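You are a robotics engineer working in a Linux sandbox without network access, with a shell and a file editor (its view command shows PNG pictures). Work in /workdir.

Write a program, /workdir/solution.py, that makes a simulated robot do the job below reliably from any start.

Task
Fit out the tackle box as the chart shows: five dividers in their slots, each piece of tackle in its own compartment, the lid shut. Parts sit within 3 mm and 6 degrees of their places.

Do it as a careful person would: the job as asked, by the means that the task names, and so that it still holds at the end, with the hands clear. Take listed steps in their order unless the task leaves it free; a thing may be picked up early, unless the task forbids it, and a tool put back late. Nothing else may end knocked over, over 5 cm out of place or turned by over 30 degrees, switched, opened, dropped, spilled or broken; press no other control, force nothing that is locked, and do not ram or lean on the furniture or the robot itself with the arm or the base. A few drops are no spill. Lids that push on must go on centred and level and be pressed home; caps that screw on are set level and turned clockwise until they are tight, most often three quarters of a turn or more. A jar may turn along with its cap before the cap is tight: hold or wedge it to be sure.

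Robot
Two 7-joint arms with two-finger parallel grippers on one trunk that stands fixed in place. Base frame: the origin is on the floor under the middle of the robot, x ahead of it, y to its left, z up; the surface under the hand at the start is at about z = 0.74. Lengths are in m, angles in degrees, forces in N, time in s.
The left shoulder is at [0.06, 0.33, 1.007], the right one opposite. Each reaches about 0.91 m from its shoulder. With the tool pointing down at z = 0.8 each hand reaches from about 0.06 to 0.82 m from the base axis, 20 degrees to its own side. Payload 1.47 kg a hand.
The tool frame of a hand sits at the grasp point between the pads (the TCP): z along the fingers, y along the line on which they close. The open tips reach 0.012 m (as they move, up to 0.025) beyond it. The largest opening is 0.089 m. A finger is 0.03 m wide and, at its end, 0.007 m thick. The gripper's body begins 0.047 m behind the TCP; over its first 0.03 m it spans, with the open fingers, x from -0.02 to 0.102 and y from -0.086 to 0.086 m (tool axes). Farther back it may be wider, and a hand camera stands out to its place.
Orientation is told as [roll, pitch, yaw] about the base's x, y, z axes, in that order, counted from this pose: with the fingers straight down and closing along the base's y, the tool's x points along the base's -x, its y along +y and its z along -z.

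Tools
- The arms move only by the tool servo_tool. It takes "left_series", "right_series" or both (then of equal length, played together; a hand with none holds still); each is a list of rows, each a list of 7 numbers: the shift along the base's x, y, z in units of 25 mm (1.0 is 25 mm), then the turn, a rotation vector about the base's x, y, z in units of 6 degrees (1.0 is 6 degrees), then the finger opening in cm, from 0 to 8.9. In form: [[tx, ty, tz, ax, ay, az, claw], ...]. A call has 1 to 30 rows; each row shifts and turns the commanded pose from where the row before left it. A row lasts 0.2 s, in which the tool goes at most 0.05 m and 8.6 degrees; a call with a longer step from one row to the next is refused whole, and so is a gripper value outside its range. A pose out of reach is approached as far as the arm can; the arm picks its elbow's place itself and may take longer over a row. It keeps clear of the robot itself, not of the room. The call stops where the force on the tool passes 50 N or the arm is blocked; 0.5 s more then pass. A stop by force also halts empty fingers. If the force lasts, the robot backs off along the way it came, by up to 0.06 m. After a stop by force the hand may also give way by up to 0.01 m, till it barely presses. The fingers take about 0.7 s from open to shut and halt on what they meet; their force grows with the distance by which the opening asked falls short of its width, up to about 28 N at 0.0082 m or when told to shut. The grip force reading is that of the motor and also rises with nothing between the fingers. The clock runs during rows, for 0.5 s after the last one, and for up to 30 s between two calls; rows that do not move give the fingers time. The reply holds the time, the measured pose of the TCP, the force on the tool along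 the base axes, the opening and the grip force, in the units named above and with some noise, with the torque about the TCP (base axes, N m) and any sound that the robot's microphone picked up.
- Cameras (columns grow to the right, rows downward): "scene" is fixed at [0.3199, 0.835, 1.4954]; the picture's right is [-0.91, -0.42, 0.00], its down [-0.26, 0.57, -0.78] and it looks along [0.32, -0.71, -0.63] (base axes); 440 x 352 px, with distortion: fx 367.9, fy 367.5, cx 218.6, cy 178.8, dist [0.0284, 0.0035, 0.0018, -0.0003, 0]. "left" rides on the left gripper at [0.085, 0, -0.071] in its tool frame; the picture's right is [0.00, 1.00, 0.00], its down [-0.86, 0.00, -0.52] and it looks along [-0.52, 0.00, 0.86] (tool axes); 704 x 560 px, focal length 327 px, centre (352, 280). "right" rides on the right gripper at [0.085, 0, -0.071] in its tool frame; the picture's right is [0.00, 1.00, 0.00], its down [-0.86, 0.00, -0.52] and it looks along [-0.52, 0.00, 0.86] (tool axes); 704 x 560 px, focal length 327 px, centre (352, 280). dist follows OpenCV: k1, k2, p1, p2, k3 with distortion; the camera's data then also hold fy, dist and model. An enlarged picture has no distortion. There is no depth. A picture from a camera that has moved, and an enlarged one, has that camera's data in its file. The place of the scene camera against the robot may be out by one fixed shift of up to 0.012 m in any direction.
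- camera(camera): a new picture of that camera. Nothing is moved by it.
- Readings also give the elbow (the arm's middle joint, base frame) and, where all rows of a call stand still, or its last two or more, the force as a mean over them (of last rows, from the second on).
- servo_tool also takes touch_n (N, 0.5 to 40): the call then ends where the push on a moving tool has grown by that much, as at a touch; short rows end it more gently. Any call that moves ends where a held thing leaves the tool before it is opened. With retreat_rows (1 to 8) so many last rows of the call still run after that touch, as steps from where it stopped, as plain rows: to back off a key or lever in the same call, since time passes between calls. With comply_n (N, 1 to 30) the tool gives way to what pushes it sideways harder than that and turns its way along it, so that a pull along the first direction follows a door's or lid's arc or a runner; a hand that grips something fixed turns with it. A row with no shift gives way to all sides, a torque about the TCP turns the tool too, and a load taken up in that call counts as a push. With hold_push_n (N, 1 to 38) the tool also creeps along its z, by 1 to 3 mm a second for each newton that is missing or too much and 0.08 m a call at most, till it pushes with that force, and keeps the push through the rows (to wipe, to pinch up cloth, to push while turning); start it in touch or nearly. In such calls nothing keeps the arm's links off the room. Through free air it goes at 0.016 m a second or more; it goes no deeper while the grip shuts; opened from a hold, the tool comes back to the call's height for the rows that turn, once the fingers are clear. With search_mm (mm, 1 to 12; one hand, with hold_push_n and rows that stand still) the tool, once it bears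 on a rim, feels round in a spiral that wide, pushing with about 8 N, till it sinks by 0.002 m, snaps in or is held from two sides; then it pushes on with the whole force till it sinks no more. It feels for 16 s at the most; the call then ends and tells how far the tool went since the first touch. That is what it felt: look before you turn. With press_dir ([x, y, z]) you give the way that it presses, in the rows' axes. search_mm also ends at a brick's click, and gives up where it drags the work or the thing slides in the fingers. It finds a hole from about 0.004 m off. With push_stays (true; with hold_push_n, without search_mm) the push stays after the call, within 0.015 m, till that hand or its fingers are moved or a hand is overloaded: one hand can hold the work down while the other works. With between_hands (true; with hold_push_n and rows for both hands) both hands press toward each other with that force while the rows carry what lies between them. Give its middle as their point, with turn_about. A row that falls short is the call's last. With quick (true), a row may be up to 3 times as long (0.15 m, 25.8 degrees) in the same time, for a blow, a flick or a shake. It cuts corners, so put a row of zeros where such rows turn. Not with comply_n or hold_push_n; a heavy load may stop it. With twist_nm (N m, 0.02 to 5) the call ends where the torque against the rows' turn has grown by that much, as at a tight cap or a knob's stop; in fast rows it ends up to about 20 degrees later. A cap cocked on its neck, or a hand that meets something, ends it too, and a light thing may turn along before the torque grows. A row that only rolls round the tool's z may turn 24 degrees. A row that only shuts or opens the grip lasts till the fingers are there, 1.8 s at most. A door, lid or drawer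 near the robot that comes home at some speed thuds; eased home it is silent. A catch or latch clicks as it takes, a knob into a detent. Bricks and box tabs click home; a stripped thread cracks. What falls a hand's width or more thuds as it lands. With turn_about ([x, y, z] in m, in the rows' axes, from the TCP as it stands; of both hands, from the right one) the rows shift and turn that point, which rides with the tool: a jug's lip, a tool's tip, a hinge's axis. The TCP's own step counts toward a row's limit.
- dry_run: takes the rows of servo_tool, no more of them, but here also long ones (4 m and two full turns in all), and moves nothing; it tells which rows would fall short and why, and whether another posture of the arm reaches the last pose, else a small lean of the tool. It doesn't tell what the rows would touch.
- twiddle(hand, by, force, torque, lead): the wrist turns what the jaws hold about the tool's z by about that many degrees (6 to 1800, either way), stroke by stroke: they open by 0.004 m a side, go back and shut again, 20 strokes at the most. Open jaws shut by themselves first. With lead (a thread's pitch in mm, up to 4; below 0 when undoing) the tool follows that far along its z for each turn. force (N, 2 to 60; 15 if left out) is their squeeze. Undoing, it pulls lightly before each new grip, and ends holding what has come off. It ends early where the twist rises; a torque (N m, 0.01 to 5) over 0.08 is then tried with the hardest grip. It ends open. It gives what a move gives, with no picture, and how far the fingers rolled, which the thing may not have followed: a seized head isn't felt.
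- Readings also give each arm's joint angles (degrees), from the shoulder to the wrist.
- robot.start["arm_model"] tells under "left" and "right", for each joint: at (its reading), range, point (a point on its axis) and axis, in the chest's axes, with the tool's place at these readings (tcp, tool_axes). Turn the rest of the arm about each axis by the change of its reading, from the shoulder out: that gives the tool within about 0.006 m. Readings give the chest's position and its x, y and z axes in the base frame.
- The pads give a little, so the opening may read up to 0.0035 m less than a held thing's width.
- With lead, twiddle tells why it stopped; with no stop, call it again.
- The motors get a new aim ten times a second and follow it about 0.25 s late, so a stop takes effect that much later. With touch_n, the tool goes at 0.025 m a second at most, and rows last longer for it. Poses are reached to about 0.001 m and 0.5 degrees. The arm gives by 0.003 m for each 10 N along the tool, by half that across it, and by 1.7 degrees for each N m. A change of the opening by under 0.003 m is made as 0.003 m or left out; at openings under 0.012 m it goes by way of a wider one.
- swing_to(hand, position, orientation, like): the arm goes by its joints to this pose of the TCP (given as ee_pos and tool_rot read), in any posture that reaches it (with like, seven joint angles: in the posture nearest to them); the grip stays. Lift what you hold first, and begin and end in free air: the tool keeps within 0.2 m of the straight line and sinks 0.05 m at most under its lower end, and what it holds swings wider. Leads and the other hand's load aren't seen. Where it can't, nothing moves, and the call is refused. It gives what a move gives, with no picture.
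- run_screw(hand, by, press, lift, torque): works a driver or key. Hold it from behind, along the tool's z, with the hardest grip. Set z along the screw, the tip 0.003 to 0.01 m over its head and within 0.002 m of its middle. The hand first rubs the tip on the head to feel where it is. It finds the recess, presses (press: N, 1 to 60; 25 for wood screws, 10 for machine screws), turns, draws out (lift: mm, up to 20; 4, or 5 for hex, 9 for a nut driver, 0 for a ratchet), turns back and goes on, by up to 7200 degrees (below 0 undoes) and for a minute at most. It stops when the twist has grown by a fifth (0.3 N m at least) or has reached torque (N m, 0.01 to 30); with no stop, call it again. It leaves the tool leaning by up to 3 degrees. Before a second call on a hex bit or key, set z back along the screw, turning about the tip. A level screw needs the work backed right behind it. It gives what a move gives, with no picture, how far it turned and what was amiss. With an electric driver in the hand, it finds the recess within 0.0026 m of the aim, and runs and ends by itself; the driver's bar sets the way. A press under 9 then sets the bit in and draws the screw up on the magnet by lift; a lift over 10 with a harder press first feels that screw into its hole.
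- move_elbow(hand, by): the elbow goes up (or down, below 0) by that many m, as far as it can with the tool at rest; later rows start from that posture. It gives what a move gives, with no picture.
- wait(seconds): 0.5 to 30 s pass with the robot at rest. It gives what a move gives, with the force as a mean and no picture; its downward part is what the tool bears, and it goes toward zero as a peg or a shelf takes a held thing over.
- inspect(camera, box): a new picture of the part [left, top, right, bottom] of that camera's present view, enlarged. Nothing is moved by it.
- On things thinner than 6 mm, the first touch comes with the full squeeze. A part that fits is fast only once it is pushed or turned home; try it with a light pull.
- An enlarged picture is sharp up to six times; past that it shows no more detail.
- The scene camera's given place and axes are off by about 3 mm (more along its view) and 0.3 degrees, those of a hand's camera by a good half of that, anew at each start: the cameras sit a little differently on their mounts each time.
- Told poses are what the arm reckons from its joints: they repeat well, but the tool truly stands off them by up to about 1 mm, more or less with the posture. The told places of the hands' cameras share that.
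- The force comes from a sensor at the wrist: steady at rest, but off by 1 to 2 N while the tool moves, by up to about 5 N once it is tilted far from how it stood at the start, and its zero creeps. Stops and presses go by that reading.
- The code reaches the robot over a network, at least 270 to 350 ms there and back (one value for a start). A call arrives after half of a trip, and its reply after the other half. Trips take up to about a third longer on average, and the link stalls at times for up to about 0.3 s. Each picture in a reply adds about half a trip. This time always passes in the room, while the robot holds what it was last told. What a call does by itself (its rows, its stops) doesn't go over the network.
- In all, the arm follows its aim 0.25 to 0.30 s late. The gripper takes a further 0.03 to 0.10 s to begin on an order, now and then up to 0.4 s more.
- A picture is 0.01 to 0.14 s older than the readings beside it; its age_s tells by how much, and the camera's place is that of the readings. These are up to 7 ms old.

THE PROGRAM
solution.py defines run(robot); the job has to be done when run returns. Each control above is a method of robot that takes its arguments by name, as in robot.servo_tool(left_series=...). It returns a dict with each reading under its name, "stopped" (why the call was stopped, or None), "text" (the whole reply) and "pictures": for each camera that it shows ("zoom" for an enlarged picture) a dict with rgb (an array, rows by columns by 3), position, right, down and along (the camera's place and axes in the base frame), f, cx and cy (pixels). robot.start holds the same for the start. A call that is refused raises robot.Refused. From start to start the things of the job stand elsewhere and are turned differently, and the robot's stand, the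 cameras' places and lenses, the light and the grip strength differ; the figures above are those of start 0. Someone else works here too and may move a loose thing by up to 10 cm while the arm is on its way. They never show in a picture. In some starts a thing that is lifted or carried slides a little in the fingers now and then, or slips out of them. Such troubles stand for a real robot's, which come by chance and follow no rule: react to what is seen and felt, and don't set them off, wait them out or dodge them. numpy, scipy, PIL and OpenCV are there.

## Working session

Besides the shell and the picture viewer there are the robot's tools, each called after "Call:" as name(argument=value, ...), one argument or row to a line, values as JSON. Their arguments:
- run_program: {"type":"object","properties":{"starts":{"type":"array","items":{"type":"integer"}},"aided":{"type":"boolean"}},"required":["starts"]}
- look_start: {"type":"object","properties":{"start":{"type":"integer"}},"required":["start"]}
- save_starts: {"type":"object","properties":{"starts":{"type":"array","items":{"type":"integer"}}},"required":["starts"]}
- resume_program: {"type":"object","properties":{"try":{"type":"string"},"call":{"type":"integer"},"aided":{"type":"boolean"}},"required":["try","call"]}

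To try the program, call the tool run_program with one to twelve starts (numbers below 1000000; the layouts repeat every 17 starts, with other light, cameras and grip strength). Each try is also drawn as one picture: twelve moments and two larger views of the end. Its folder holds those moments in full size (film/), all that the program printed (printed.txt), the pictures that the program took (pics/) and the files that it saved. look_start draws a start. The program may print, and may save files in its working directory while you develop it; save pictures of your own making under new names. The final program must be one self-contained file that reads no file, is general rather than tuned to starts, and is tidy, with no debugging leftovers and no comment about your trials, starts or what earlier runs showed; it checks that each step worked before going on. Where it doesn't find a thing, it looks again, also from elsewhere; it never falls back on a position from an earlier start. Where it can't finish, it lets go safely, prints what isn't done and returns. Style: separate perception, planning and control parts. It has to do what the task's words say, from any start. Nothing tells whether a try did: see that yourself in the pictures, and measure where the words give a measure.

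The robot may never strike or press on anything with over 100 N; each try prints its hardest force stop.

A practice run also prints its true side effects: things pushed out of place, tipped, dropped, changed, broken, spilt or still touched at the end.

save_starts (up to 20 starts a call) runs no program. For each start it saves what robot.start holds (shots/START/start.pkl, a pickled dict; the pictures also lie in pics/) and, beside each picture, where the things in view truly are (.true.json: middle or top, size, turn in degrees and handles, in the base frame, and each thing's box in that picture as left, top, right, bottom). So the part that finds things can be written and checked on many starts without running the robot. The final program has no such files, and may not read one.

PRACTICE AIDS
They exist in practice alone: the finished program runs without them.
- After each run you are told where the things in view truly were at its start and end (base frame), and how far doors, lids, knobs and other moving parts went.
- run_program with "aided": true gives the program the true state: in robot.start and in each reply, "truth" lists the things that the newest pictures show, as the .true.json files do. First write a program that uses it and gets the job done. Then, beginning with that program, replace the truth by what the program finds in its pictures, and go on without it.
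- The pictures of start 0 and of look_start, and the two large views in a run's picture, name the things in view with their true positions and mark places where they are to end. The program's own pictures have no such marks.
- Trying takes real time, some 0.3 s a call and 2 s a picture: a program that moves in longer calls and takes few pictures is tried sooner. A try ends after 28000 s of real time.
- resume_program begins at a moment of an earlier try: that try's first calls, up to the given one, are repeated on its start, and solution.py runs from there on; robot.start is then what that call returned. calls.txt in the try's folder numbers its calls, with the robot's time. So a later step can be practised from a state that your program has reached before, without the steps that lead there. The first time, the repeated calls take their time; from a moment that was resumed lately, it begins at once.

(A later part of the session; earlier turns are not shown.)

```bash
cd /workdir && cat src/d_box.py src/e_things.py
```

```text
# ---- The box ---------------------------------------------------------------------------------------------------------

def rim_stations():
    """Points on the middle lines of the walls' tops, clear of the ribs, and the directions across those lines."""
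    long_walls = grid(lane_x(np.arange(LANES + 1) - 0.5), slot_y(np.arange(SLOTS + 1) + 0.5), [-0.008, 0.008])
    end_walls = grid(lane_x(np.arange(LANES)), np.array([-1, 1]) * (BOX_HALF[1] - WALL / 2), [-0.016, 0, 0.016])
    points = [(x, y + along, 0) for x, y, along in long_walls] + [(x + along, y, 0) for x, y, along in end_walls]
    across = [(1, 0, 0)] * len(long_walls) + [(0, 1, 0)] * len(end_walls)
    return np.array(points, float), np.array(across, float)


RIM_POINTS, RIM_ACROSS = rim_stations()


def box_green(view):
    return view.colour((60, 170), (0.12, 0.75), (0.08, 1))


def rim_brightness(view):
    """An image in which the walls' tops stand out from both the walls' sides and the wood around."""
    return view.rgb[..., 1] - 0.45 * view.rgb[..., 0]


def search_box(view, middle, reach, yaws, cell=0.0015):
    """The pose near a given middle at which the pattern of the walls' tops fits the picture best."""
    brightness, green = np.log(np.maximum(rim_brightness(view), 0.02)), box_green(view)
    steps = np.arange(-reach - 0.13, reach + 0.13, cell)
    plane = np.pad(grid(steps, steps), ((0, 0), (0, 1))).reshape(len(steps), len(steps), 3)
    wall, size = round(WALL / cell), np.round(2 * BOX_HALF / cell).astype(int)
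    best = (-np.inf, None)
    for yaw in yaws:
        points = level_pose(*middle[:2], RIM_Z, yaw).apply(plane)
        level, inside = view.sample(brightness, points), view.sample(green, points)
        score = 0.15 * ndimage.uniform_filter(inside, size)
        for axis, walls in enumerate((np.unique(RIM_POINTS[RIM_ACROSS[:, k] > 0, k]) for k in (0, 1))):
            ridge = level - (np.roll(level, wall, axis) + np.roll(level, -wall, axis)) / 2
            lines = ndimage.uniform_filter1d(np.clip(ridge, -0.3, 0.3) * inside, size[1 - axis], 1 - axis)
            score = score + sum(np.roll(lines, -round(offset / cell), axis) for offset in walls) / len(walls)
        score[np.abs(plane).max(-1) > reach] = -np.inf
        index = np.unravel_index(score.argmax(), score.shape)
        if score[index] > best[0]:
            best = (score[index], Pose(points[index], spin(yaw)))
    return best[1]


def measure_rim(view, box, reach):
    """Which rim stations are found within reach of where they are expected, and at which pixels."""
    step, half = 0.0001, round(WALL / 2 / 0.0001)
    offsets = np.arange(-reach - WALL, reach + WALL + step / 2, step)
    along = RIM_ACROSS[:, [1, 0, 2]]
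    points = (RIM_POINTS[:, None, None] + RIM_ACROSS[:, None, None] * offsets[:, None, None]
              + along[:, None, None] * np.linspace(-0.004, 0.004, 7)[:, None])
    profile = view.sample(rim_brightness(view), box.apply(points), np.nan).mean(2)
    slope = ndimage.gaussian_filter1d(profile, 2, axis=1, order=1)
    response = np.nan_to_num(slope[:, half:-3 * half] - slope[:, 3 * half:-half])
    peak = response.argmax(1)
    found = box.apply(RIM_POINTS + RIM_ACROSS * offsets[2 * half + peak][:, None])
    good = (peak > 0) & (peak < response.shape[1] - 1) & (response.max(1) > 0.002) & np.isfinite(profile).all(1)
    return good & (view.sample(box_green(view), found) > 0.5), view.project(found)


def rim_misfit(view, box, good, pixels):
    """How far, in mm, the found stations lie off the walls of a box at that pose."""
    return 1000 * ((box.local(view.on_level(pixels, box.p[2])) - RIM_POINTS) * RIM_ACROSS).sum(1)[good]


def fit_box(view, guess):
    """The box's pose refined from a close guess, or None where too little of the rim agrees."""
    values = np.array([*guess.p * 1000, guess.yaw])

    def pose(v):
        return level_pose(*v[:3] / 1000, v[3])

    for reach in (0.004, 0.002, 0.001):
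        good, pixels = measure_rim(view, pose(values), reach)
        if good.sum() < 12:
            return None
        values = least_squares(lambda v: np.append(rim_misfit(view, pose(v), good, pixels), (v[2] - RIM_Z * 1000) / 10),
                               values, loss="cauchy", f_scale=reach * 250).x
    agree = RIM_POINTS[good][np.abs(rim_misfit(view, pose(values), good, pixels)) < 0.5]
    at_ends = np.abs(agree[:, 1]) > BOX_HALF[1] - WALL
    if len(agree) < 22 or at_ends.sum() < 3 or len(np.unique(agree[~at_ends, 0])) < 3:
        return None
    return pose(values)


def find_box(view):
    """The box's pose from the whole picture, or None."""
    mask = cv2.morphologyEx((box_green(view) & (view.sat > 0.2)).astype(np.uint8), cv2.MORPH_OPEN, np.ones((7, 7)))
    _, _, stats, middles = cv2.connectedComponentsWithStats(mask)
    for index in 1 + np.argsort(-stats[1:, cv2.CC_STAT_AREA])[:2]:
        rough = search_box(view, view.on_level(middles[index], RIM_Z - 0.01), 0.09, np.arange(-45, 46, 2.0))
        box = fit_box(view, rough)
        if box is not None:
            return box
    return None


def follow_box(view, last):
    """The box's pose in a view, looked for first where it was last; None if it isn't seen."""
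    return (fit_box(view, last) or fit_box(view, search_box(view, last.p, 0.015, last.yaw + np.arange(-4, 5, 2.0)))
            or find_box(view))


def rims_agree(views, box):
    return all((np.abs(rim_misfit(view, box, *measure_rim(view, box, 0.001))) < 0.5).sum() >= 20 for view in views)


def calibrate_mount(views, boxes):
    """The camera's mount error that makes several views of the box agree, and the box's pose."""
    measured = [measure_rim(view, box, 0.001) for view, box in zip(views, boxes)]

    def unpack(v):
        return Pose(v[:3] / 1000, turn(v[3:6])), level_pose(v[6] / 1000, v[7] / 1000, RIM_Z, v[8])

    def misfit(v):
        error, box = unpack(v)
        for view in views:
            view.camera = view.told @ error
        parts = [rim_misfit(view, box, *found) for view, found in zip(views, measured)]
        return np.concatenate(parts + [v[:3] / 10, v[3:6] * 2])

    start = np.array([0, 0, 0, 0, 0, 0, *boxes[0].p[:2] * 1000, boxes[0].yaw])
    rough = least_squares(misfit, start, loss="soft_l1", f_scale=0.5).x
    return unpack(least_squares(misfit, rough, loss="cauchy", f_scale=0.4).x)


# ---- Loose things ----------------------------------------------------------------------------------------------------

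@dataclass(frozen=True, eq=False)
class Sighting:
    """Where a thing was seen, and how well its outline there matches the pictures (0 to 1)."""
    kind: Kind
    pose: Pose
    match: float
    views: tuple = ()

    def distance(self, points):
        local = self.pose.local(points)
        return np.min([(local @ faces[:, :3].T + faces[:, 3]).max(-1) for faces in self.kind.faces], 0)


def outlines(view, kind, pose):
    """The convex outline of each of the thing's parts in the picture."""
    pixels = [view.project(pose.apply(part)) for part in kind.parts]
    return [part[cv2.convexHull(part.astype(np.float32), returnPoints=False)[:, 0]] for part in pixels]


def outline_distance(view, kind, pose, pixels):
    """How far, in mm, the pixels lie outside the thing's outline."""
    distances = []
    for corners in outlines(view, kind, pose):
        normals = (np.roll(corners, -1, 0) - corners) @ [[0, -1], [1, 0]]
        normals /= np.linalg.norm(normals, axis=1, keepdims=True) + 1e-9
        distances.append((pixels @ normals.T - (corners * normals).sum(1)).max(1))
    return np.min(distances, 0) * 1000 * view.depth(pose.p) / view.focal


def drawn(view, kind, pose, margin=0.0):
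    """The mask of the pixels that the thing, grown by a margin, would cover."""
    mask, width = np.zeros(view.val.shape, np.uint8), round(2 * margin * view.focal / max(view.depth(pose.p), 0.03))
    for corners in outlines(view, kind, pose):
        corners = np.round(np.clip(corners, -4000, 4000) * 8).astype(np.int32)
        cv2.fillConvexPoly(mask, corners, 1, shift=3)
        if width > 1:
            cv2.polylines(mask, [corners], True, 1, width, shift=3)
    return mask > 0


def disc(pixels):
    return cv2.getStructuringElement(cv2.MORPH_ELLIPSE, (2 * int(max(pixels, 1)) + 1,) * 2)


def silhouette(view, kind, pose, reach):
    """The mask of what shows of the thing within reach of where it is expected.

    That is its own colour, and whatever is joined to it and unlike the ground round about.
    """
    near = drawn(view, kind, pose, reach)
    own = near & view.colour(*kind.colour)
    mask = own.copy()
    if kind.mottled and own.any() and not near.all():
        ring, ground = drawn(view, kind, pose, reach + 0.005) & ~near, np.zeros((TINTS, TINTS), np.float32)
        np.add.at(ground, tuple(view.tint[ring].T), 1)
        common = cv2.GaussianBlur(ground, (0, 0), 1) > 0.002 * ground.sum()
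        mask[near] |= ndimage.distance_transform_edt(~common)[tuple(view.tint[near].T)] > 1.5
        mask[near] |= (view.sat[near] < 0.16) & (view.val[near] > 1.25 * np.median(view.val[ring]))
    size = view.focal / max(view.depth(pose.p), 0.03) / 1000
    mask = cv2.morphologyEx(cv2.medianBlur(mask.astype(np.uint8), 3), cv2.MORPH_CLOSE, disc(size))
    _, labels = cv2.connectedComponents(mask)
    votes = np.bincount(labels[own & drawn(view, kind, pose, reach / 2)], minlength=2)
    votes[0] = 0
    return np.isin(labels, np.flatnonzero(votes > 0.05 * votes.max()))


def border(view, kind, pose, reach, blocks):
    """Up to some 120 pixels on the true border of the thing's silhouette."""
    contours, _ = cv2.findContours(silhouette(view, kind, pose, reach).astype(np.uint8), cv2.RETR_EXTERNAL,
                                   cv2.CHAIN_APPROX_NONE)
    pixels = np.concatenate([np.zeros((0, 1, 2), int), *contours])[:, 0]
    inner = cv2.erode(drawn(view, kind, pose, reach).astype(np.uint8), disc(1))
    pixels = pixels[inner[pixels[:, 1], pixels[:, 0]] > 0][::len(pixels) // 120 + 1].astype(float)
    return pixels[~view.hidden(pixels, farthest(view, kind, pose), blocks)]


def farthest(view, kind, pose):
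    return view.depth(pose.p) + min(kind.half[1:].max(), 0.01)


def overlap(view, kind, pose, blocks):
    """The shares of the thing's outline that show its own colour and its silhouette, and that should show it."""
    model, seen = drawn(view, kind, pose), silhouette(view, kind, pose, 0.008)
    if kind.form != "plate":
        seen = ndimage.binary_fill_holes(seen)
    rows, columns = np.nonzero(model | seen)
    stride = len(rows) // 1500 + 1
    shown = ~view.hidden(np.column_stack([columns, rows])[::stride].astype(float), farthest(view, kind, pose), blocks)
    at = rows[::stride][shown], columns[::stride][shown]
    whole = max(model.sum(), *(cv2.contourArea(corners.astype(np.float32)) for corners in outlines(view, kind, pose)))
    return np.array([(model & view.colour(*kind.colour))[at].sum(), (model & seen)[at].sum(), shown.sum()]) * stride / (
        whole + 1)


def match(views, kind, pose, blocks=()):
    coloured, common, union = np.sum([overlap(view, kind, pose, blocks) for view in views], 0)
    return float(min(common, coloured / kind.coloured) / (union + 0.08))


def fit_thing(views, kind, guess, slack, blocks=(), reaches=(0.012, 0.004), axes=None):
    """The sighting near a guess whose outline fits the views.

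    slack tells how far off the guess may be, in mm along and degrees about the axes (the guess's own if none are given).
    """
    axes = guess.R if axes is None else axes

    def pose(v):
        return guess.turned(axes @ v[3:]).shifted(axes @ v[:3] / 1000)

    def misfit(v):
        distances = [outline_distance(view, kind, pose(v), pixels) for view, pixels in zip(views, borders)]
        return np.concatenate([soft * np.arcsinh(np.concatenate(distances) / soft), 2 * v / slack])

    values, views = np.zeros(6), [view for view in views if view.faces(guess.p, kind.half.max())]
    for reach in reaches:
        borders, soft = [border(view, kind, pose(values), reach, blocks) for view in views], 125 * reach
        if sum(map(len, borders)) < 12:
            return Sighting(kind, guess, 0.0)
        values = least_squares(lambda v: misfit(v - 100), values + 100, method="lm", diff_step=1e-4, xtol=1e-5,
                               ftol=1e-3, max_nfev=150).x - 100
    return Sighting(kind, pose(values), match(views, kind, pose(values), blocks), tuple(views))


def slack_of(kind, views):
    """How far off a guess at a thing that lies about may be; one view alone tells little about its height."""
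    slack = {"long": [20, 20, 4, 3, 10, 30], "round": [20, 20, 4, 12, 12, 5], "plate": [20, 20, 4, 10, 10, 30],
             "board": [50, 50, 0.1, 0.1, 0.1, 30]}[kind.form]
    return np.array(slack, float) * (1 if len(views) > 1 else np.array([1, 1, 0.1, 0.3, 0.3, 1]))


def postures(kind, middle, yaw):
    """The ways in which a thing may lie whose colour shows round a middle, stretched along a yaw."""
    if kind.form == "long":
        return [level_pose(*middle, yaw + flip) @ Pose(np.array([-kind.mark, 0, 0])) for flip in (0, 180)]
    if kind.form == "round":
        tilt = 30 if kind is SPOOL else 90
        return [Pose(middle)] + [Pose(middle, spin(way) @ turn([0, tilt, 0])) for way in range(0, 360, 60)]
    return [level_pose(*middle, yaw), *(Pose(middle, spin(yaw + way) @ turn([90, 0, 0])) for way in (0, 90))]


def colour_patches(view, kind, blocks=()):
    """The middle, on the level at which things lie, and the yaw of each patch of the kind's colour and size."""
    own = cv2.morphologyEx(view.colour(*kind.colour).astype(np.uint8), cv2.MORPH_OPEN, np.ones((2, 2)))
    _, labels, stats, middles = cv2.connectedComponentsWithStats(cv2.morphologyEx(own, cv2.MORPH_CLOSE, disc(1)))
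    level, found = BOARD_Z + 0.004, []
    for index in np.flatnonzero(stats[1:, cv2.CC_STAT_AREA] > 20) + 1:
        middle = view.on_level(middles[index], level)
        depth = view.depth(middle)
        share = stats[index, cv2.CC_STAT_AREA] * (depth / view.focal) ** 2 / (4 * np.prod(np.sort(kind.half)[1:]))
        if (0.2 * kind.coloured < share < 2 and (WORK_AREA[0] < middle[:2]).all() and (middle[:2] < WORK_AREA[1]).all()
                and not view.hidden(middles[index][None], depth, blocks)[0]):
            points = view.on_level(np.argwhere(labels == index)[:, ::-1], level)
            found.append((points.mean(0), heading(np.linalg.eigh(np.cov(points[:, :2].T))[1][:, 1]), share))
    return [patch[:2] for patch in sorted(found, key=lambda patch: abs(np.log(patch[2] / 0.7)))[:6]]


def label_up(views, tub):
    """The sighting of the tub, turned so that its z points out of the end with the white label."""
    votes = 0.0
    for view, end in product(views, (-1, 1)):
        spots = tub.pose.apply(np.pad(grid(*[np.linspace(-0.006, 0.006, 5)] * 2), ((0, 0), (0, 1)),
                                      constant_values=end * TUB.half[2]))
        facing = end * tub.pose.R[:, 2] @ unit(view.camera.p - spots[12])
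        if facing > 0.15 and not view.hidden(view.project(spots), view.depth(spots)).all():
            votes += end * facing * (view.sample(view.sat < 0.25, spots).mean() - 0.3)
    return tub if votes >= 0 else replace(tub, pose=tub.pose @ Pose(R=turn([180, 0, 0])))


def search_thing(views, kind, blocks=()):
    """The sightings, best first, that fit the patches of the kind's colour in the views."""
    sightings = []
    for view in views[::-1]:
        for middle, yaw in colour_patches(view, kind, blocks):
            if any(sighting.match > 0.75 and drawn(view, kind, sighting.pose)[tuple(view.pixel(middle)[::-1])]
                   for sighting in sightings):
                continue
            guesses = postures(kind, middle, yaw)[:1 if kind.form == "round" else None]
            rough = [fit_thing([view], kind, guess, slack_of(kind, [view]), blocks, (0.012,)) for guess in guesses]
            fits = [fit_thing(views, kind, one.pose, slack_of(kind, views), blocks, (0.02, 0.008, 0.004))
                    for one in rough if one.match > 0.35]
            if fits and kind.form == "round" and fits[0].match > 0.5:
                tilted = [fit_thing(views, kind, guess, slack_of(kind, views), blocks, (0.006, 0.004))
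                          for guess in postures(kind, fits[0].pose.p, yaw)[1:]]
                fits += [replace(one, match=one.match - 0.01) for one in tilted]
            sightings += fits
    sightings = [label_up(views, sighting) if kind is TUB else sighting for sighting in sightings]
    return sorted(sightings, key=lambda sighting: -sighting.match)


def sight_again(views, thing, blocks):
    """The best sighting in the views of a thing that was seen before, or None."""
    kind, slack = thing.kind, slack_of(thing.kind, views)
    found = [fit_thing(views, kind, thing.pose, slack, blocks)]
    if kind is not DIVIDER or found[0].match < 0.7:
        found += [one for one in search_thing(views, kind, blocks) if one.pose.apart(thing.pose)[0] < 0.2]
    best = max(found, key=lambda one: one.match)
    return (label_up(views, best) if kind is TUB else best) if best.match > 0.55 else None


LYING_SLACK = np.array([20, 20, 0.05, 0.1, 0.1, 20])


def settle(views, thing, levels, blocks):
    """The sighting refined by knowing that a thing lies on one of the levels, and flat where it looks nearly so."""
    kind, pose = thing.kind, thing.pose
    if kind.form == "long":
        pitch = np.degrees(np.arcsin(-pose.R[2, 0]))
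        pose = level_pose(*pose.p, pose.yaw) @ Pose(R=turn([0, pitch if abs(pitch) > 4 or kind is FLOAT else 0, 0]))
    else:
        upward = max((sign * axis for axis in pose.R.T[2 if kind.form == "round" else 0:] for sign in (-1, 1)),
                     key=lambda axis: axis[2])
        if angle_between(upward, UP) < (30 if kind is SINKER else 12):
            pose = pose.turned(swing(upward, UP))
    lowest = pose.apply(kind.points)[:, 2].min()
    level = min(levels, key=lambda z: abs(z + 0.001 - lowest))
    if abs(level + 0.001 - lowest) > 0.0045:
        return thing
    return fit_lying(views, kind, kind.resting(pose, level), blocks)


def fit_lying(views, kind, pose, blocks):
    """The sighting near a pose whose height and tilt are known."""
    return fit_thing(views, kind, pose, LYING_SLACK, blocks, (0.004,), np.eye(3))


def is_gone(views, thing, blocks):
    """Whether the views show the place of an earlier sighting without the thing."""
    facing = [view for view in views if view.faces(thing.pose.p, 0.0)]
    coloured, _, shown = sum((overlap(view, thing.kind, thing.pose, blocks) for view in facing), np.zeros(3))
    return thing.match == 0 or (shown > 0.6 and coloured < 0.3 * thing.kind.coloured * shown)


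def distinct(things):
    """The sightings without those that repeat an earlier one."""
    return [thing for number, thing in enumerate(things)
            if all(thing.pose.apart(earlier.pose)[0] > 0.025 for earlier in things[:number])]


def racked_dividers(views, rack, blocks):
    """Sightings of the dividers that stand in the rack."""
    places = rack_places(rack)
    others = [[Block(other, DIVIDER.half) for other in places if other is not place] for place in places]
    return [fit_thing(views, DIVIDER, place, np.array([4, 1, 0.05, 0.1, 0.1, 1]), [*blocks, *hiding], (0.006, 0.003))
            for place, hiding in zip(places, others)]


def is_seated(views, seat, blocks):
    """Whether the views show a divider right down in a seat."""
    seen = fit_thing(views, DIVIDER, seat, np.array([1, 2, 4, 3, 3, 3]), blocks, (0.006, 0.003))
    shift, angle = seen.pose.apart(seat)
    return seen.match > 0.4 and shift < 0.0025 and angle < 5


def sight_in_box(views, kind, expected, blocks):
    """The best sighting of a thing that was let go over its place in the box, or None."""
    guesses = postures(kind, expected.p, 0)[1:] if kind.form == "round" else []
    found = [fit_thing(views, kind, guess, slack_of(kind, views), blocks)
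             for guess in (expected, expected.raised(BOX_HEIGHT - WALL), *guesses)]
    if found[0].match < 0.7:
        found += search_thing(views, kind, blocks)
    best = max(found, key=lambda one: one.match + 0.03 * (one is found[0]))
    return best if best.match > 0.4 else None


def lid_angle(views, box):
    """How far the lid stands open, by where its tab shows; None if it doesn't."""
    tab = grid(np.linspace(-TAB_END + 0.002, -LID_LENGTH - 0.002, 4), np.linspace(-0.017, 0.017, 9), [0.002])
    angles = np.arange(0, 131.0)
    points = np.array([lid_frame(box, angle).apply(tab) for angle in angles])
    shares = [view.sample(view.colour(*DIVIDER.colour), points).mean(1) for view in views]
    score = np.mean(shares, 0)
    return float(angles[score > score.max() - 0.05].mean()) if score.max() > 0.3 else None


PLAN_CELL = 0.003


def plan_of(views, colour, z, blocks=()):
    """A plan of the level z over the work area: 1 where most of the views that show a place show that colour there."""
    axes = [np.arange(low, high, PLAN_CELL) for low, high in WORK_AREA.T]
    points = np.pad(grid(*axes), ((0, 0), (0, 1)), constant_values=z)
    votes = sum((view.sample(view.colour(*colour), points, 0.5) - 0.5) * (view.depth(points) > 0.05)
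                * ~view.hidden(view.project(points), view.depth(points), blocks) for view in views)
    return (votes > 0.1).reshape(len(axes[0]), -1).astype(np.uint8)


def bare_table(views):
    """Places on the table, each with the radius within which the views show nothing but the table's top."""
    plan = cv2.morphologyEx(plan_of(views, TABLE_WOOD, TABLE_Z), cv2.MORPH_CLOSE, disc(1))
    room = ndimage.distance_transform_edt(np.pad(plan, 1))[1:-1:5, 1:-1:5] * PLAN_CELL
    return [(np.array([*(cell * 5 * PLAN_CELL + WORK_AREA[0]), TABLE_Z]), room[tuple(cell)])
            for cell in np.argwhere(room > 0.025)]


def find_board(views, kind, blocks=()):
    """The best sighting of a board of light wood, or None."""
    plan, cell = plan_of(views, LIGHT_WOOD, BOARD_Z, blocks), PLAN_CELL
    plan = cv2.morphologyEx(cv2.morphologyEx(plan, cv2.MORPH_CLOSE, disc(1)), cv2.MORPH_OPEN, disc(3))
    sightings = []
    for contour in cv2.findContours(plan, cv2.RETR_EXTERNAL, cv2.CHAIN_APPROX_NONE)[0]:
        if 0.4 < cv2.contourArea(contour) * cell ** 2 / (4 * kind.half[0] * kind.half[1]) < 1.7:
            middle, _, yaw = cv2.minAreaRect((contour[:, 0, ::-1] * cell + WORK_AREA[0]).astype(np.float32))
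            sightings += [fit_thing(views, kind, level_pose(*middle, BOARD_Z - kind.half[2], wrap(yaw + way, 180)),
                                    slack_of(kind, views), blocks, (0.03, 0.012, 0.004)) for way in (0, 90)]
    best = max(sightings, key=lambda sighting: sighting.match, default=None)
    return best if best and best.match > 0.6 else None
```

```bash
cd /workdir && cat src/f_chart.py src/j_plan.py src/k_scene.py
```

```text
# ---- The chart -------------------------------------------------------------------------------------------------------

PALE_GREEN = ((60, 130), (0.08, 0.42), (0.3, 1))


@dataclass(frozen=True)
class Compartment:
    """The part of a lane between two slots; head is +1 where the thing in it points to the left, else -1."""
    lane: int
    left: int
    right: int
    head: int = 1

    @property
    def middle(self):
        return np.array([lane_x(self.lane), slot_y((self.left + self.right) / 2), 0.0])

    @property
    def half(self):
        return np.array([LANE_PITCH - WALL, SLOT_PITCH * (self.right - self.left) - WALL]) / 2


@dataclass(frozen=True, eq=False)
class Chart:
    """What the chart asks for, and the room that it takes up."""
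    slots: list
    compartments: dict
    block: Block


def drawing_corners(view):
    """The corners of each pale green four-sided drawing in the picture."""
    green = cv2.morphologyEx(view.colour(*PALE_GREEN).astype(np.uint8), cv2.MORPH_OPEN, disc(1))
    for contour in cv2.findContours(cv2.morphologyEx(green, cv2.MORPH_CLOSE, disc(5)), cv2.RETR_EXTERNAL,
                                    cv2.CHAIN_APPROX_NONE)[0]:
        hull = cv2.convexHull(contour)
        corners = cv2.approxPolyDP(hull, 0.03 * cv2.arcLength(hull, True), True)[:, 0]
        if len(corners) == 4 and cv2.contourArea(contour) > max(5000, 0.7 * cv2.contourArea(hull)):
            yield sharpen_corners(corners.astype(float), contour[:, 0].astype(float))


def sharpen_corners(corners, contour):
    """Where the lines meet that fit the contour along each of the four sides."""
    lines = []
    for start, end in zip(corners, np.roll(corners, -1, 0)):
        offsets = np.abs((contour - start) @ (unit(end - start)[::-1] * [1, -1]))
        *along, x, y = cv2.fitLine(contour[offsets < 4].astype(np.float32), cv2.DIST_HUBER, 0, 0.01, 0.01)[:, 0]
        lines.append(np.cross([x, y, 1], [x + along[0], y + along[1], 1]))
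    meetings = np.cross(np.roll(lines, 1, 0), lines)
    return meetings[:, :2] / meetings[:, 2:]


def read_drawing(view, corners):
    """The slots and compartments in a drawing whose corners are front right, front left, back left, back right."""
    outline = (BOX_HALF - WALL) * [[-1, -1], [-1, 1], [1, 1], [1, -1]]
    to_picture = cv2.getPerspectiveTransform(outline.astype(np.float32), corners.astype(np.float32))

    def shown(mask, middle, half):
        points = grid(*(np.arange(m - h, m + h, 0.0005) for m, h in zip(middle, half)))
        columns, rows = cv2.perspectiveTransform(points[None], to_picture)[0].T
        return points, ndimage.map_coordinates(mask.astype(np.uint8), [rows, columns], order=0) > 0

    def solid(mask):
        return cv2.morphologyEx(mask.astype(np.uint8), cv2.MORPH_OPEN, disc(2))

    yellow = view.colour((30, 55), (0.5, 1), (0.3, 1))
    if shown(yellow, (-BOX_HALF[0] - 0.006, 0), (0.006, 0.015))[1].mean() < 0.25:
        return None
    slots = [(lane, slot) for lane in range(LANES) for slot in range(1, SLOTS + 1)
             if shown(yellow, (lane_x(lane), slot_y(slot)), (0.018, 0.005))[1].mean() > 0.12]
    cells = []
    for lane in range(LANES):
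        ends = [0, *(slot for row, slot in slots if row == lane), SLOTS + 1]
        cells += [Compartment(lane, left, right) for left, right in zip(ends, ends[1:])]
    paper = view.colour(*PALE_GREEN) & (cv2.fillConvexPoly(np.zeros(view.val.shape), corners.astype(np.int32), 1) > 0)
    white = (view.val > 0.8 * np.median(view.val[paper])) & (view.sat < 0.2) & ~view.colour(
        (50, 140), (0.6 * np.median(view.sat[paper]), 1))
    grey = (view.val < 0.75 * np.median(view.val[paper])) & (view.sat < 0.25) & ~paper
    inks = [solid({FLOAT: white, SINKER: grey}.get(kind, view.colour(*kind.colour))) for kind in TACKLE]
    areas = np.array([[shown(ink, cell.middle[:2], cell.half - 0.002)[1].sum() for cell in cells] for ink in inks])
    kinds, places = linear_sum_assignment(-np.sqrt(areas))
    if len(kinds) < len(TACKLE) or areas[kinds, places].min() < 150:
        return None
    compartments = {}
    for kind, ink, cell in zip(TACKLE, inks, (cells[place] for place in places)):
        points, body = shown(ink, cell.middle[:2], cell.half - 0.002)
        if kind is FLOAT:
            sign = -shown(view.colour(*kind.colour), cell.middle[:2], cell.half - 0.002)[1].astype(float)
        elif kind is POPPER:
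            sign = shown(solid(white), cell.middle[:2], cell.half - 0.002)[1]
        else:
            shade = shown(view.val < 0.6 * np.median(view.val[ink > 0]), cell.middle[:2], cell.half - 0.002)[1]
            spread = (points - points[body].mean(0)) / points[body].std(0)
            sign = shade & (np.linalg.norm(spread, axis=1) < 1.7)
        compartments[kind] = replace(cell, head=1 if (sign * (points[:, 1] - points[body, 1].mean())).sum() >= 0 else -1)
    return slots, compartments


def chart_block(view, corners):
    """The room that the chart and its stand take up."""
    outline = np.pad(DRAWING_HALF * [[-1, -1], [-1, 1], [1, 1], [1, -1]], ((0, 0), (0, 1)))
    _, rotation, position = cv2.solvePnP(outline, (corners - view.centre) / view.focal, np.eye(3), None,
                                         flags=cv2.SOLVEPNP_IPPE)
    sheet = view.camera @ Pose(position[:, 0], cv2.Rodrigues(rotation)[0])
    return Block.spanning((-0.15, -0.205, 0.003), (0.165, 0.205, -0.03), sheet)


def read_chart(view):
    """The chart, or None where the view doesn't show all of it clearly."""
    for corners in drawing_corners(view):
        sides = np.linspace(corners, np.roll(corners, 1, 0), 12).reshape(-1, 2)
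        if view.hidden(sides + 0.03 * (sides - corners.mean(0)), 0.2).any():
            continue
        if cv2.contourArea(corners.astype(np.float32), oriented=True) < 0:
            corners = corners[::-1]
        for turned in (np.roll(corners, steps, 0) for steps in range(4)):
            reading = read_drawing(view, turned)
            if reading and len(reading[0]) == DIVIDER_COUNT:
                return Chart(*reading, chart_block(view, turned))
    return None

# ======================================================================================================================
# Planning
# ======================================================================================================================

@dataclass(frozen=True, eq=False)
class Reach:
    """What one arm can reach, from its model."""
    shoulder: np.ndarray
    length: float
    wrist_back: float
    wrist_aside: float
    sign: int

    @staticmethod
    def of(readings, side):
        model = readings["arm_model"][side]
        points = np.array(model["point"])
        wrist = Pose(np.array(model["tcp"]), np.array(model["tool_axes"]).T).local(points[5])
        length = np.linalg.norm(points[3] - points[1]) + np.linalg.norm(points[5] - points[3])
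        return Reach(points[1] + readings["chest position"], length, -wrist[2], np.hypot(*wrist[:2]),
                     1 if side == "left" else -1)

    def spare(self, tool):
        """How much farther the arm could stretch at that pose."""
        shoulder = tool.local(self.shoulder)
        return self.length - np.hypot(shoulder[2] + self.wrist_back, np.hypot(*shoulder[:2]) - self.wrist_aside)

    def middle_yaw(self, tool):
        """The yaw at which the last joint is in the middle of its range of nearly one turn."""
        return heading(tool.p - self.wrist_back * tool.R[:, 2] - self.shoulder) + 180 * self.sign

    def within(self, tool, spare=0.02):
        """The pose, drawn toward the shoulder until the arm has that much to spare."""
        toward = unit((self.shoulder - tool.p) * [1, 1, 0])
        poses = (tool.shifted(toward * way) for way in np.arange(0, 0.4, 0.01))
        return next((pose for pose in poses if self.spare(pose) >= spare), tool)

    def strain(self, tool):
        """A cost for a pose that leans, stretches the arm or winds up the wrist; infinite out of reach."""
        spare = self.spare(tool)
        if spare < 0.012:
            return np.inf
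        return ((angle_between(tool.R[:, 2], -UP) / 12) ** 2 + 150 * max(0.035 - spare, 0)
                + max(25 - self.spare_turn(tool), 0) * (0.15 if spare > 0.08 else 0.4))

    def sweep(self, start, yaw, goals, step, turn_step=8.0):
        """Poses along straight moves through the goals, which turn the way round that the last joint allows."""
        poses = []
        for goal in goals:
            lean, (last_lean, last_yaw) = lean_and_yaw(start.R)[0], lean_and_yaw(goal.R)
            last_yaw, middle = yaw + wrap(last_yaw - yaw), self.middle_yaw(goal)
            if abs(last_yaw - middle) > 183 and (abs(last_yaw - yaw) > 20 or np.linalg.norm(goal.p - start.p) > 0.12):
                last_yaw = middle + wrap(last_yaw - middle)
            angle = np.hypot(np.linalg.norm(last_lean - lean), last_yaw - yaw) + 0.3 * np.linalg.norm(last_lean - lean)
            count = int(np.ceil(max(np.linalg.norm(goal.p - start.p) / step, angle / turn_step, 1)))
            poses += [Pose(start.p + t * (goal.p - start.p),
                           turn(lean + t * (last_lean - lean)) @ spin(yaw + t * (last_yaw - yaw)) @ FINGERS_DOWN)
                      for t in np.arange(1, count + 1) / count]
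            start, yaw = goal, last_yaw
        return poses

    def spare_turn(self, tool):
        """How far the tool's yaw is from where the last joint's range ends."""
        return 180 - abs(wrap(lean_and_yaw(tool.R)[1] - self.middle_yaw(tool)))


@lru_cache(maxsize=None)
def _hand_points(gap_mm):
    gap = gap_mm / 1000
    return (np.concatenate([block.surface(0.004) for block in finger_blocks(gap)]),
            np.concatenate([block.surface(0.014) for block in body_blocks(gap)]))


def clearance(points, obstacles, enough=0.03):
    """The least distance of the points from the obstacles, up to enough; below 0 where they overlap."""
    middle = (points.min(0) + points.max(0)) / 2
    radius = np.linalg.norm(points - middle, axis=1).max()
    for obstacle in obstacles:
        if obstacle.distance(middle) - radius < enough:
            enough = min(enough, obstacle.distance(points).min())
    return float(enough)


def nearby(obstacles, point, radius):
    return [obstacle for obstacle in obstacles if obstacle.distance(point) < radius]


def finger_clearance(tool, gap, obstacles, enough=0.03):
    return clearance(tool.apply(_hand_points(round(gap * 1000))[0]), obstacles, enough)


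def body_clearance(tool, gap, obstacles, enough=0.03):
    return clearance(tool.apply(_hand_points(round(gap * 1000))[1]), obstacles, enough)


def hand_clearance(tool, gap, obstacles, enough=0.03):
    return body_clearance(tool, gap, obstacles, finger_clearance(tool, gap, obstacles, enough))


@dataclass
class Scene:
    """What is known of the table at present."""
    box: Pose = None
    lid: float = LID_OPEN
    chart: Chart = None
    board: Pose = None
    rack: Pose = None
    loose: list = field(default_factory=list)
    seated: set = field(default_factory=set)
    packed: set = field(default_factory=set)
    bare: list = field(default_factory=list)

    def screens(self):
        """What may hide a thing from a camera."""
        if self.box is None:
            return []
        return (wall_blocks(self.box) + lid_blocks(self.box, self.lid) + ([self.chart.block] if self.chart else [])
                + [Block(divider_seat(self.box, *slot), DIVIDER.half) for slot in self.seated])

    def screens_for(self, thing):
        return self.screens() + [Block(other.pose, DIVIDER.half) for other in self.loose_of(DIVIDER) if other is not thing]

    def levels(self, thing):
        """The heights on which a thing may lie where it is."""
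        inside = (np.abs(self.box.local(thing.pose.p)[:2]) < BOX_HALF).all()
        return (FLOOR_Z, RIM_Z) if inside else (TABLE_Z, BOARD_Z)

    def is_seated(self, thing):
        return any(thing.pose.apart(divider_seat(self.box, *slot))[0] < 0.012 for slot in self.seated
                   if thing.kind is DIVIDER)

    def obstacles(self, apart_from=None):
        return ([TABLE] + self.screens() + (rib_blocks(self.box) if self.box else [])
                + (board_blocks(self.board) if self.board else [])
                + (rack_blocks(self.rack) if self.rack else [])
                + [thing for thing in self.loose if thing is not apart_from])

    def loose_of(self, kind):
        return [thing for thing in self.loose if thing.kind is kind]

    def note(self, old, new):
        """Puts a new sighting in the place of an old one; either may be None."""
        self.loose = [thing for thing in self.loose if thing is not old] + ([new] if new else [])


# ---- Ways and viewpoints ---------------------------------------------------------------------------------------------

def plan_route(reach, start, yaw, goal, gap, obstacles, load=None):
    """Poses to pass through to a goal, clear of the obstacles; load holds points of a held thing, in the tool frame."""
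    def room(pose):
        free = hand_clearance(pose, gap, obstacles, 0.02)
        return free if load is None else clearance(pose.apply(load), obstacles, free)

    def routes():
        yield [goal]
        for drawn_in, height in product((0.02, 0.1, 0.2), (0.8, 0.85, 0.9, 0.98)):
            height = max(height, min(start.p[2], goal.p[2]))
            yield [*(reach.within(pose.at_height(max(pose.p[2], height)), drawn_in) for pose in (start, goal)), goal]

    wanted, best = min(room(start), room(goal)) - 0.003, (-np.inf, None)
    for route in routes():
        least = np.inf
        for pose in reach.sweep(start, yaw, route, 0.02, 12.0):
            least = min(least, room(pose), 0.02 + reach.spare(pose))
            if least <= best[0]:
                break
        if least >= wanted:
            return route
        if least > best[0]:
            best = (least, route)
    return best[1] if best[0] > 0 else None


def camera_pose(position, target, above=8.0):
    """The tool pose that has its camera at a position, looking over a target so that the fingers don't hide it."""
    sight = np.asarray(target) - position
    pitch = angle_between(CAMERA.R[:, 2], UP) - angle_between(sight, -UP) - above
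    return Pose(np.array(position, float), tool_pose(position, heading(sight), pitch).R) @ Pose(-CAMERA.p)


def close_views(reach, point, yaw, obstacles):
    """Tool poses, best first, from which the camera sees a point from near by, with a yaw near the given one."""
    options = []
    for offset, pitch, roll in product(range(-45, 46, 15), (0, -15, 15, -30), (0, -15, 15)):
        tool = tool_pose(point, yaw + offset, pitch, roll) @ Pose(np.array([0, 0, -0.1]))
        options.append((reach.strain(tool) + abs(offset) / 10, tool))
    for cost, tool in sorted(options, key=lambda option: option[0]):
        camera = (tool @ CAMERA).p
        if (cost < np.inf and hand_clearance(tool, WIDE_OPEN, obstacles) > 0.02
                and all(block.entry(camera, point - camera) > 0.8 for block in obstacles if isinstance(block, Block))):
            yield cost, tool


def watch_posts(box, sign, bearings):
    """Tool poses at one side of the box, from which the camera sees what is held over it."""
    for bearing in bearings:
        position = box.apply(spin(-sign * bearing) @ [-0.35, 0, 0.15])
        yield camera_pose(position, box.p)


# ---- Taking hold and letting go --------------------------------------------------------------------------------------

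@dataclass(frozen=True, eq=False)
class Grasp:
    """A tool pose round a thing, the thing's pose in the tool frame and its width, and the opening to come with."""
    tool: Pose
    held: Pose
    width: float
    opening: float

    @property
    def way_in(self):
        return most_downward(self.tool.R[:, 1])


@dataclass(frozen=True, eq=False)
class Rest:
    """A pose in which a thing may be left, and from how high above it it may be let go."""
    pose: Pose
    cost: float = 0.0
    drop: float = 0.002


@dataclass(frozen=True, eq=False)
class Release:
    """Where to let go of a thing for a rest, and how wide to open."""
    rest: Rest
    tool: Pose
    opening: float


COST_LIMIT = 45.0


def most_downward(closing):
    return unit(closing * closing[2] - UP)


def closing_lines(thing):
    """The directions along which the fingers may close on a thing, each with the thing's pose to go by."""
    axes, form = thing.pose.R, thing.kind.form
    if form == "plate":
        line = axes[:, 1] if abs(axes[2, 1]) < 0.7 else axes[:, 0]
        return [(line, thing.pose), (-line, thing.pose)]
    axis = axes[:, 0] if form == "long" else axes[:, 2]
    level = unit(cross(UP, axis) + [1e-4, 0, 0] - axis * 1e-4 * axis[0])
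    lines = [turn(axis * angle) @ level for angle in range(0, 360, 10 if abs(axis[2]) < 0.7 else 15)]
    return [(line, thing.pose if form == "long" else
             Pose(thing.pose.p, np.column_stack([cross(line, axis), line, axis])))
            for line in lines if abs(line[2]) < 0.55]


def grasp_at(kind, pose, axes, obstacles):
    """The cost of the best grasp with the tool's axes as given, and that grasp; None where the fingers have no room."""
    across = (pose.apply(kind.points) - pose.p) @ axes[:, 1]
    width, middle = np.ptp(across), pose.apply([kind.waist, 0, 0])
    bite = kind.bite if kind.form != "round" or abs(pose.R[2, 2]) > 0.7 else 0.0055
    options = [(abs(aside) * 300 + short * 1500 + (0.018 - play) * 500, aside, short, play) for aside, short, play
               in product((0, -0.004, 0.004, -0.008, 0.008), (0, 0.0015, 0.003), (0.018, 0.012, 0.007))]
    for cost, aside, short, play in sorted(options):
        tool = Pose(middle + axes @ [aside, 0, bite - short - tip_reach(width)], axes)
        grasp = Grasp(tool, tool.inverse() @ pose, width, width + play)
        if finger_clearance(tool, width, obstacles, 0.002) < 0.0015:
            continue
        if all(finger_clearance(tool.shifted(-back * grasp.way_in), grasp.opening + play / 6, obstacles, 0.002) > 0.0012
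               for back in (0, 0.015)):
            room = min(body_clearance(tool.shifted(-back * grasp.way_in), grasp.opening, obstacles) for back in (0, 0.05))
            return (cost + 300 * max(0.015 - room, 0), grasp) if room > 0.005 else None
    return None


def release_at(kind, held, width, rest, obstacles):
    """The cost of letting go as low over a rest as the hand has room for, and that release; None where it has none."""
    lowest, opening = rest.pose @ held.inverse(), width + (0.008 if kind is DIVIDER else 0.004)
    near = nearby(obstacles, rest.pose.p, 0.08)
    for drop in np.arange(0, rest.drop + 1e-6, 0.002):
        tool = lowest.raised(drop)
        if (finger_clearance(tool, opening, near, 0.002) > 0.001 and finger_clearance(tool, width, near, 0.002) > 0.001
                and all(finger_clearance(tool.raised(up), opening, near, 0.002) > 0.001 for up in (0.008, 0.016))):
            room = body_clearance(tool, opening, obstacles)
            if room > 0.005:
                return 150 * drop + 300 * max(0.012 - room, 0), Release(rest, tool, opening)
    return None


def in_order(options, work_out):
    """Yields (cost, result), cheapest first; work_out gives an option's further cost and its result, or None."""
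    ready = []
    for number, (cost, *option) in enumerate(sorted(options, key=lambda option: option[0])):
        if cost == np.inf:
            break
        while ready and ready[0][0] <= cost:
            yield heapq.heappop(ready)[::2]
        worked = work_out(*option)
        if worked:
            heapq.heappush(ready, (cost + worked[0], number, worked[1]))
    yield from (entry[::2] for entry in sorted(ready))


def rest_cost(reach, held, rest):
    return rest.cost + reach.strain((rest.pose @ held.inverse()).raised(rest.drop))


def plan_releases(reach, kind, held, width, rests, obstacles):
    """The ways, best first, to leave a held thing in one of the rests."""
    return in_order([(rest_cost(reach, held, rest), rest) for rest in rests],
                    lambda rest: release_at(kind, held, width, rest, obstacles))


def tool_turns(reach, thing):
    """The orientations in which the tool may take a thing: each one's cost, the thing's pose and a rough tool pose."""
    for (line, pose), pitch in product(closing_lines(thing), (0, -8, 8, -16, 16, -24, 24, -34, 34, -45, 45)):
        along = turn(line * pitch) @ most_downward(line)
        tool = Pose(pose.p - 0.02 * along, np.column_stack([cross(line, along), line, along]))
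        cost = reach.strain(tool.raised(0.02)) + (abs(line[2]) * 6) ** 2 / 2
        if cost < COST_LIMIT:
            yield cost, pose, tool


def plan_grasps(reach, thing, obstacles):
    """The easy grasps of a thing, best first, wherever it is to go."""
    options = sorted(tool_turns(reach, thing), key=lambda option: option[0])[:16]
    return in_order(options, lambda pose, tool: grasp_at(thing.kind, pose, tool.R, obstacles))


def plan_transfers(reach, thing, rests, obstacles):
    """The pairs of a grasp and a release, best first, that bring a thing to one of the rests."""
    kind, options, grasps = thing.kind, [], {}
    near = nearby(obstacles, thing.pose.p, 0.25)
    for cost, pose, tool in tool_turns(reach, thing):
        held = tool.inverse() @ pose
        options += [(cost + rest_cost(reach, held, rest), pose, tool, rest) for rest in rests
                    if cost + rest.cost < COST_LIMIT and rest.pose.R[2] @ held.R[2] < -0.6]

    def work_out(pose, tool, rest):
        if tool not in grasps:
            grasps[tool] = grasp_at(kind, pose, tool.R, near)
        if grasps[tool]:
            cost, grasp = grasps[tool]
            release = release_at(kind, grasp.held, grasp.width, rest, obstacles)
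            return release and (cost + release[0], (grasp, release[1]))

    return in_order([option for option in options if option[0] < COST_LIMIT], work_out)


def compartment_rests(box, cell, kind, any_way_up=False):
    """The ways to lie in a compartment, from exactly as the chart shows it to somewhat tilted."""
    if kind.form == "long":
        turns = [(0.2 * abs(roll) + (pitch / 3) ** 2, spin(90 * cell.head) @ turn([0, pitch, 0]) @ turn([roll, 0, 0]))
                 for roll, pitch in product(range(-30, 31, 10), range(-12, 13, 6))]
    else:
        sides = range(0, 360, 90 if kind is not SPOOL else 180) if any_way_up else (0, 180) if kind is SPOOL else (0,)
        turns = [((abs(roll) + abs(pitch)) ** 2 / 12, spin(yaw) @ turn([roll, pitch, 0]) @ turn([0, side, 0]))
                 for yaw, side in product(range(0, 360, 90), sides)
                 for roll, pitch in ((0, 0), (8, 0), (-8, 0), (0, 8), (0, -8))]
    return [Rest(kind.resting(box @ Pose(cell.middle, axes), FLOOR_Z + 0.0005), cost, 0.034) for cost, axes in turns]


def slot_rests(box, lane, slot):
    return [Rest(divider_seat(box, lane, slot) @ Pose(R=turn([over, 0, 0]) @ spin(yaw)), 0.0, 0.022)
            for over, yaw in product((0, 180), (0, 180))]


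def table_rests(scene, kind, start, apart_from=None, any_way_up=False):
    """Rests on free parts of the table, where both hands can best get at a thing; for dividers, in the rack."""
    obstacles, rests = scene.obstacles(apart_from)[1:], []
    if kind is DIVIDER and scene.rack:
        free = [place for place in rack_places(scene.rack)
                if all(other is apart_from or other.pose.apart(place)[0] > 0.03 for other in scene.loose)]
        rests = [Rest(place @ Pose(R=turn([over, 0, 0]) @ spin(yaw)), 0.0, 0.004)
                 for place, over, yaw in product(free, (0, 180), (0, 180))]
        if not any_way_up:
            return rests
    ideal, needed, spots = scene.box.apply([-0.16, 0, 0]), kind.half.max() + 0.012, []
    for spot, room in sorted(scene.bare, key=lambda entry: np.linalg.norm(entry[0] - ideal)
                             + 0.4 * np.linalg.norm(entry[0] - start) - 2 * min(entry[1], 0.07)):
        if (room > needed and all(np.linalg.norm(spot - other) > 0.06 for other in spots)
                and clearance(spot + UP * np.array([[0.01], [0.06], [0.12]]), obstacles, 0.1) > needed + 0.03):
            spots.append(spot)
            if len(spots) == 3:
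                break
    for (number, spot), yaw in product(enumerate(spots), range(0, 360, 45)):
        if kind.form == "long":
            head = scene.chart.compartments[kind].head
            turns = [(abs(wrap(yaw - 90 * head)) / 45 + (pitch / 4) ** 2 + abs(roll) / 5, turn([0, pitch, 0]) @ turn([roll, 0, 0]))
                     for pitch, roll in product((0, -10, 10, -20, 20), (0, -15, 15))]
        elif kind.form == "round":
            turns = [(cost, turn([0, side, 0])) for cost, side in ((0, 0), (12, 90), (12, 270), (0 if kind is SPOOL else 24, 180))]
        else:
            turns = [(10, turn([side, 0, 0])) for side in (90, 270)]
        rests += [Rest(kind.resting(level_pose(*spot, scene.box.yaw + yaw) @ Pose(R=axes), TABLE_Z), cost + 2 * number, 0.012)
                  for cost, axes in turns]
    return rests


def lies_in(thing, box, cell):
    """Whether a thing lies down in a compartment."""
    points = box.local(thing.pose.apply(thing.kind.points)) - cell.middle
    return (np.abs(points[:, :2]) < cell.half + 0.005).all() and points[:, 2].max() < 0.003
```

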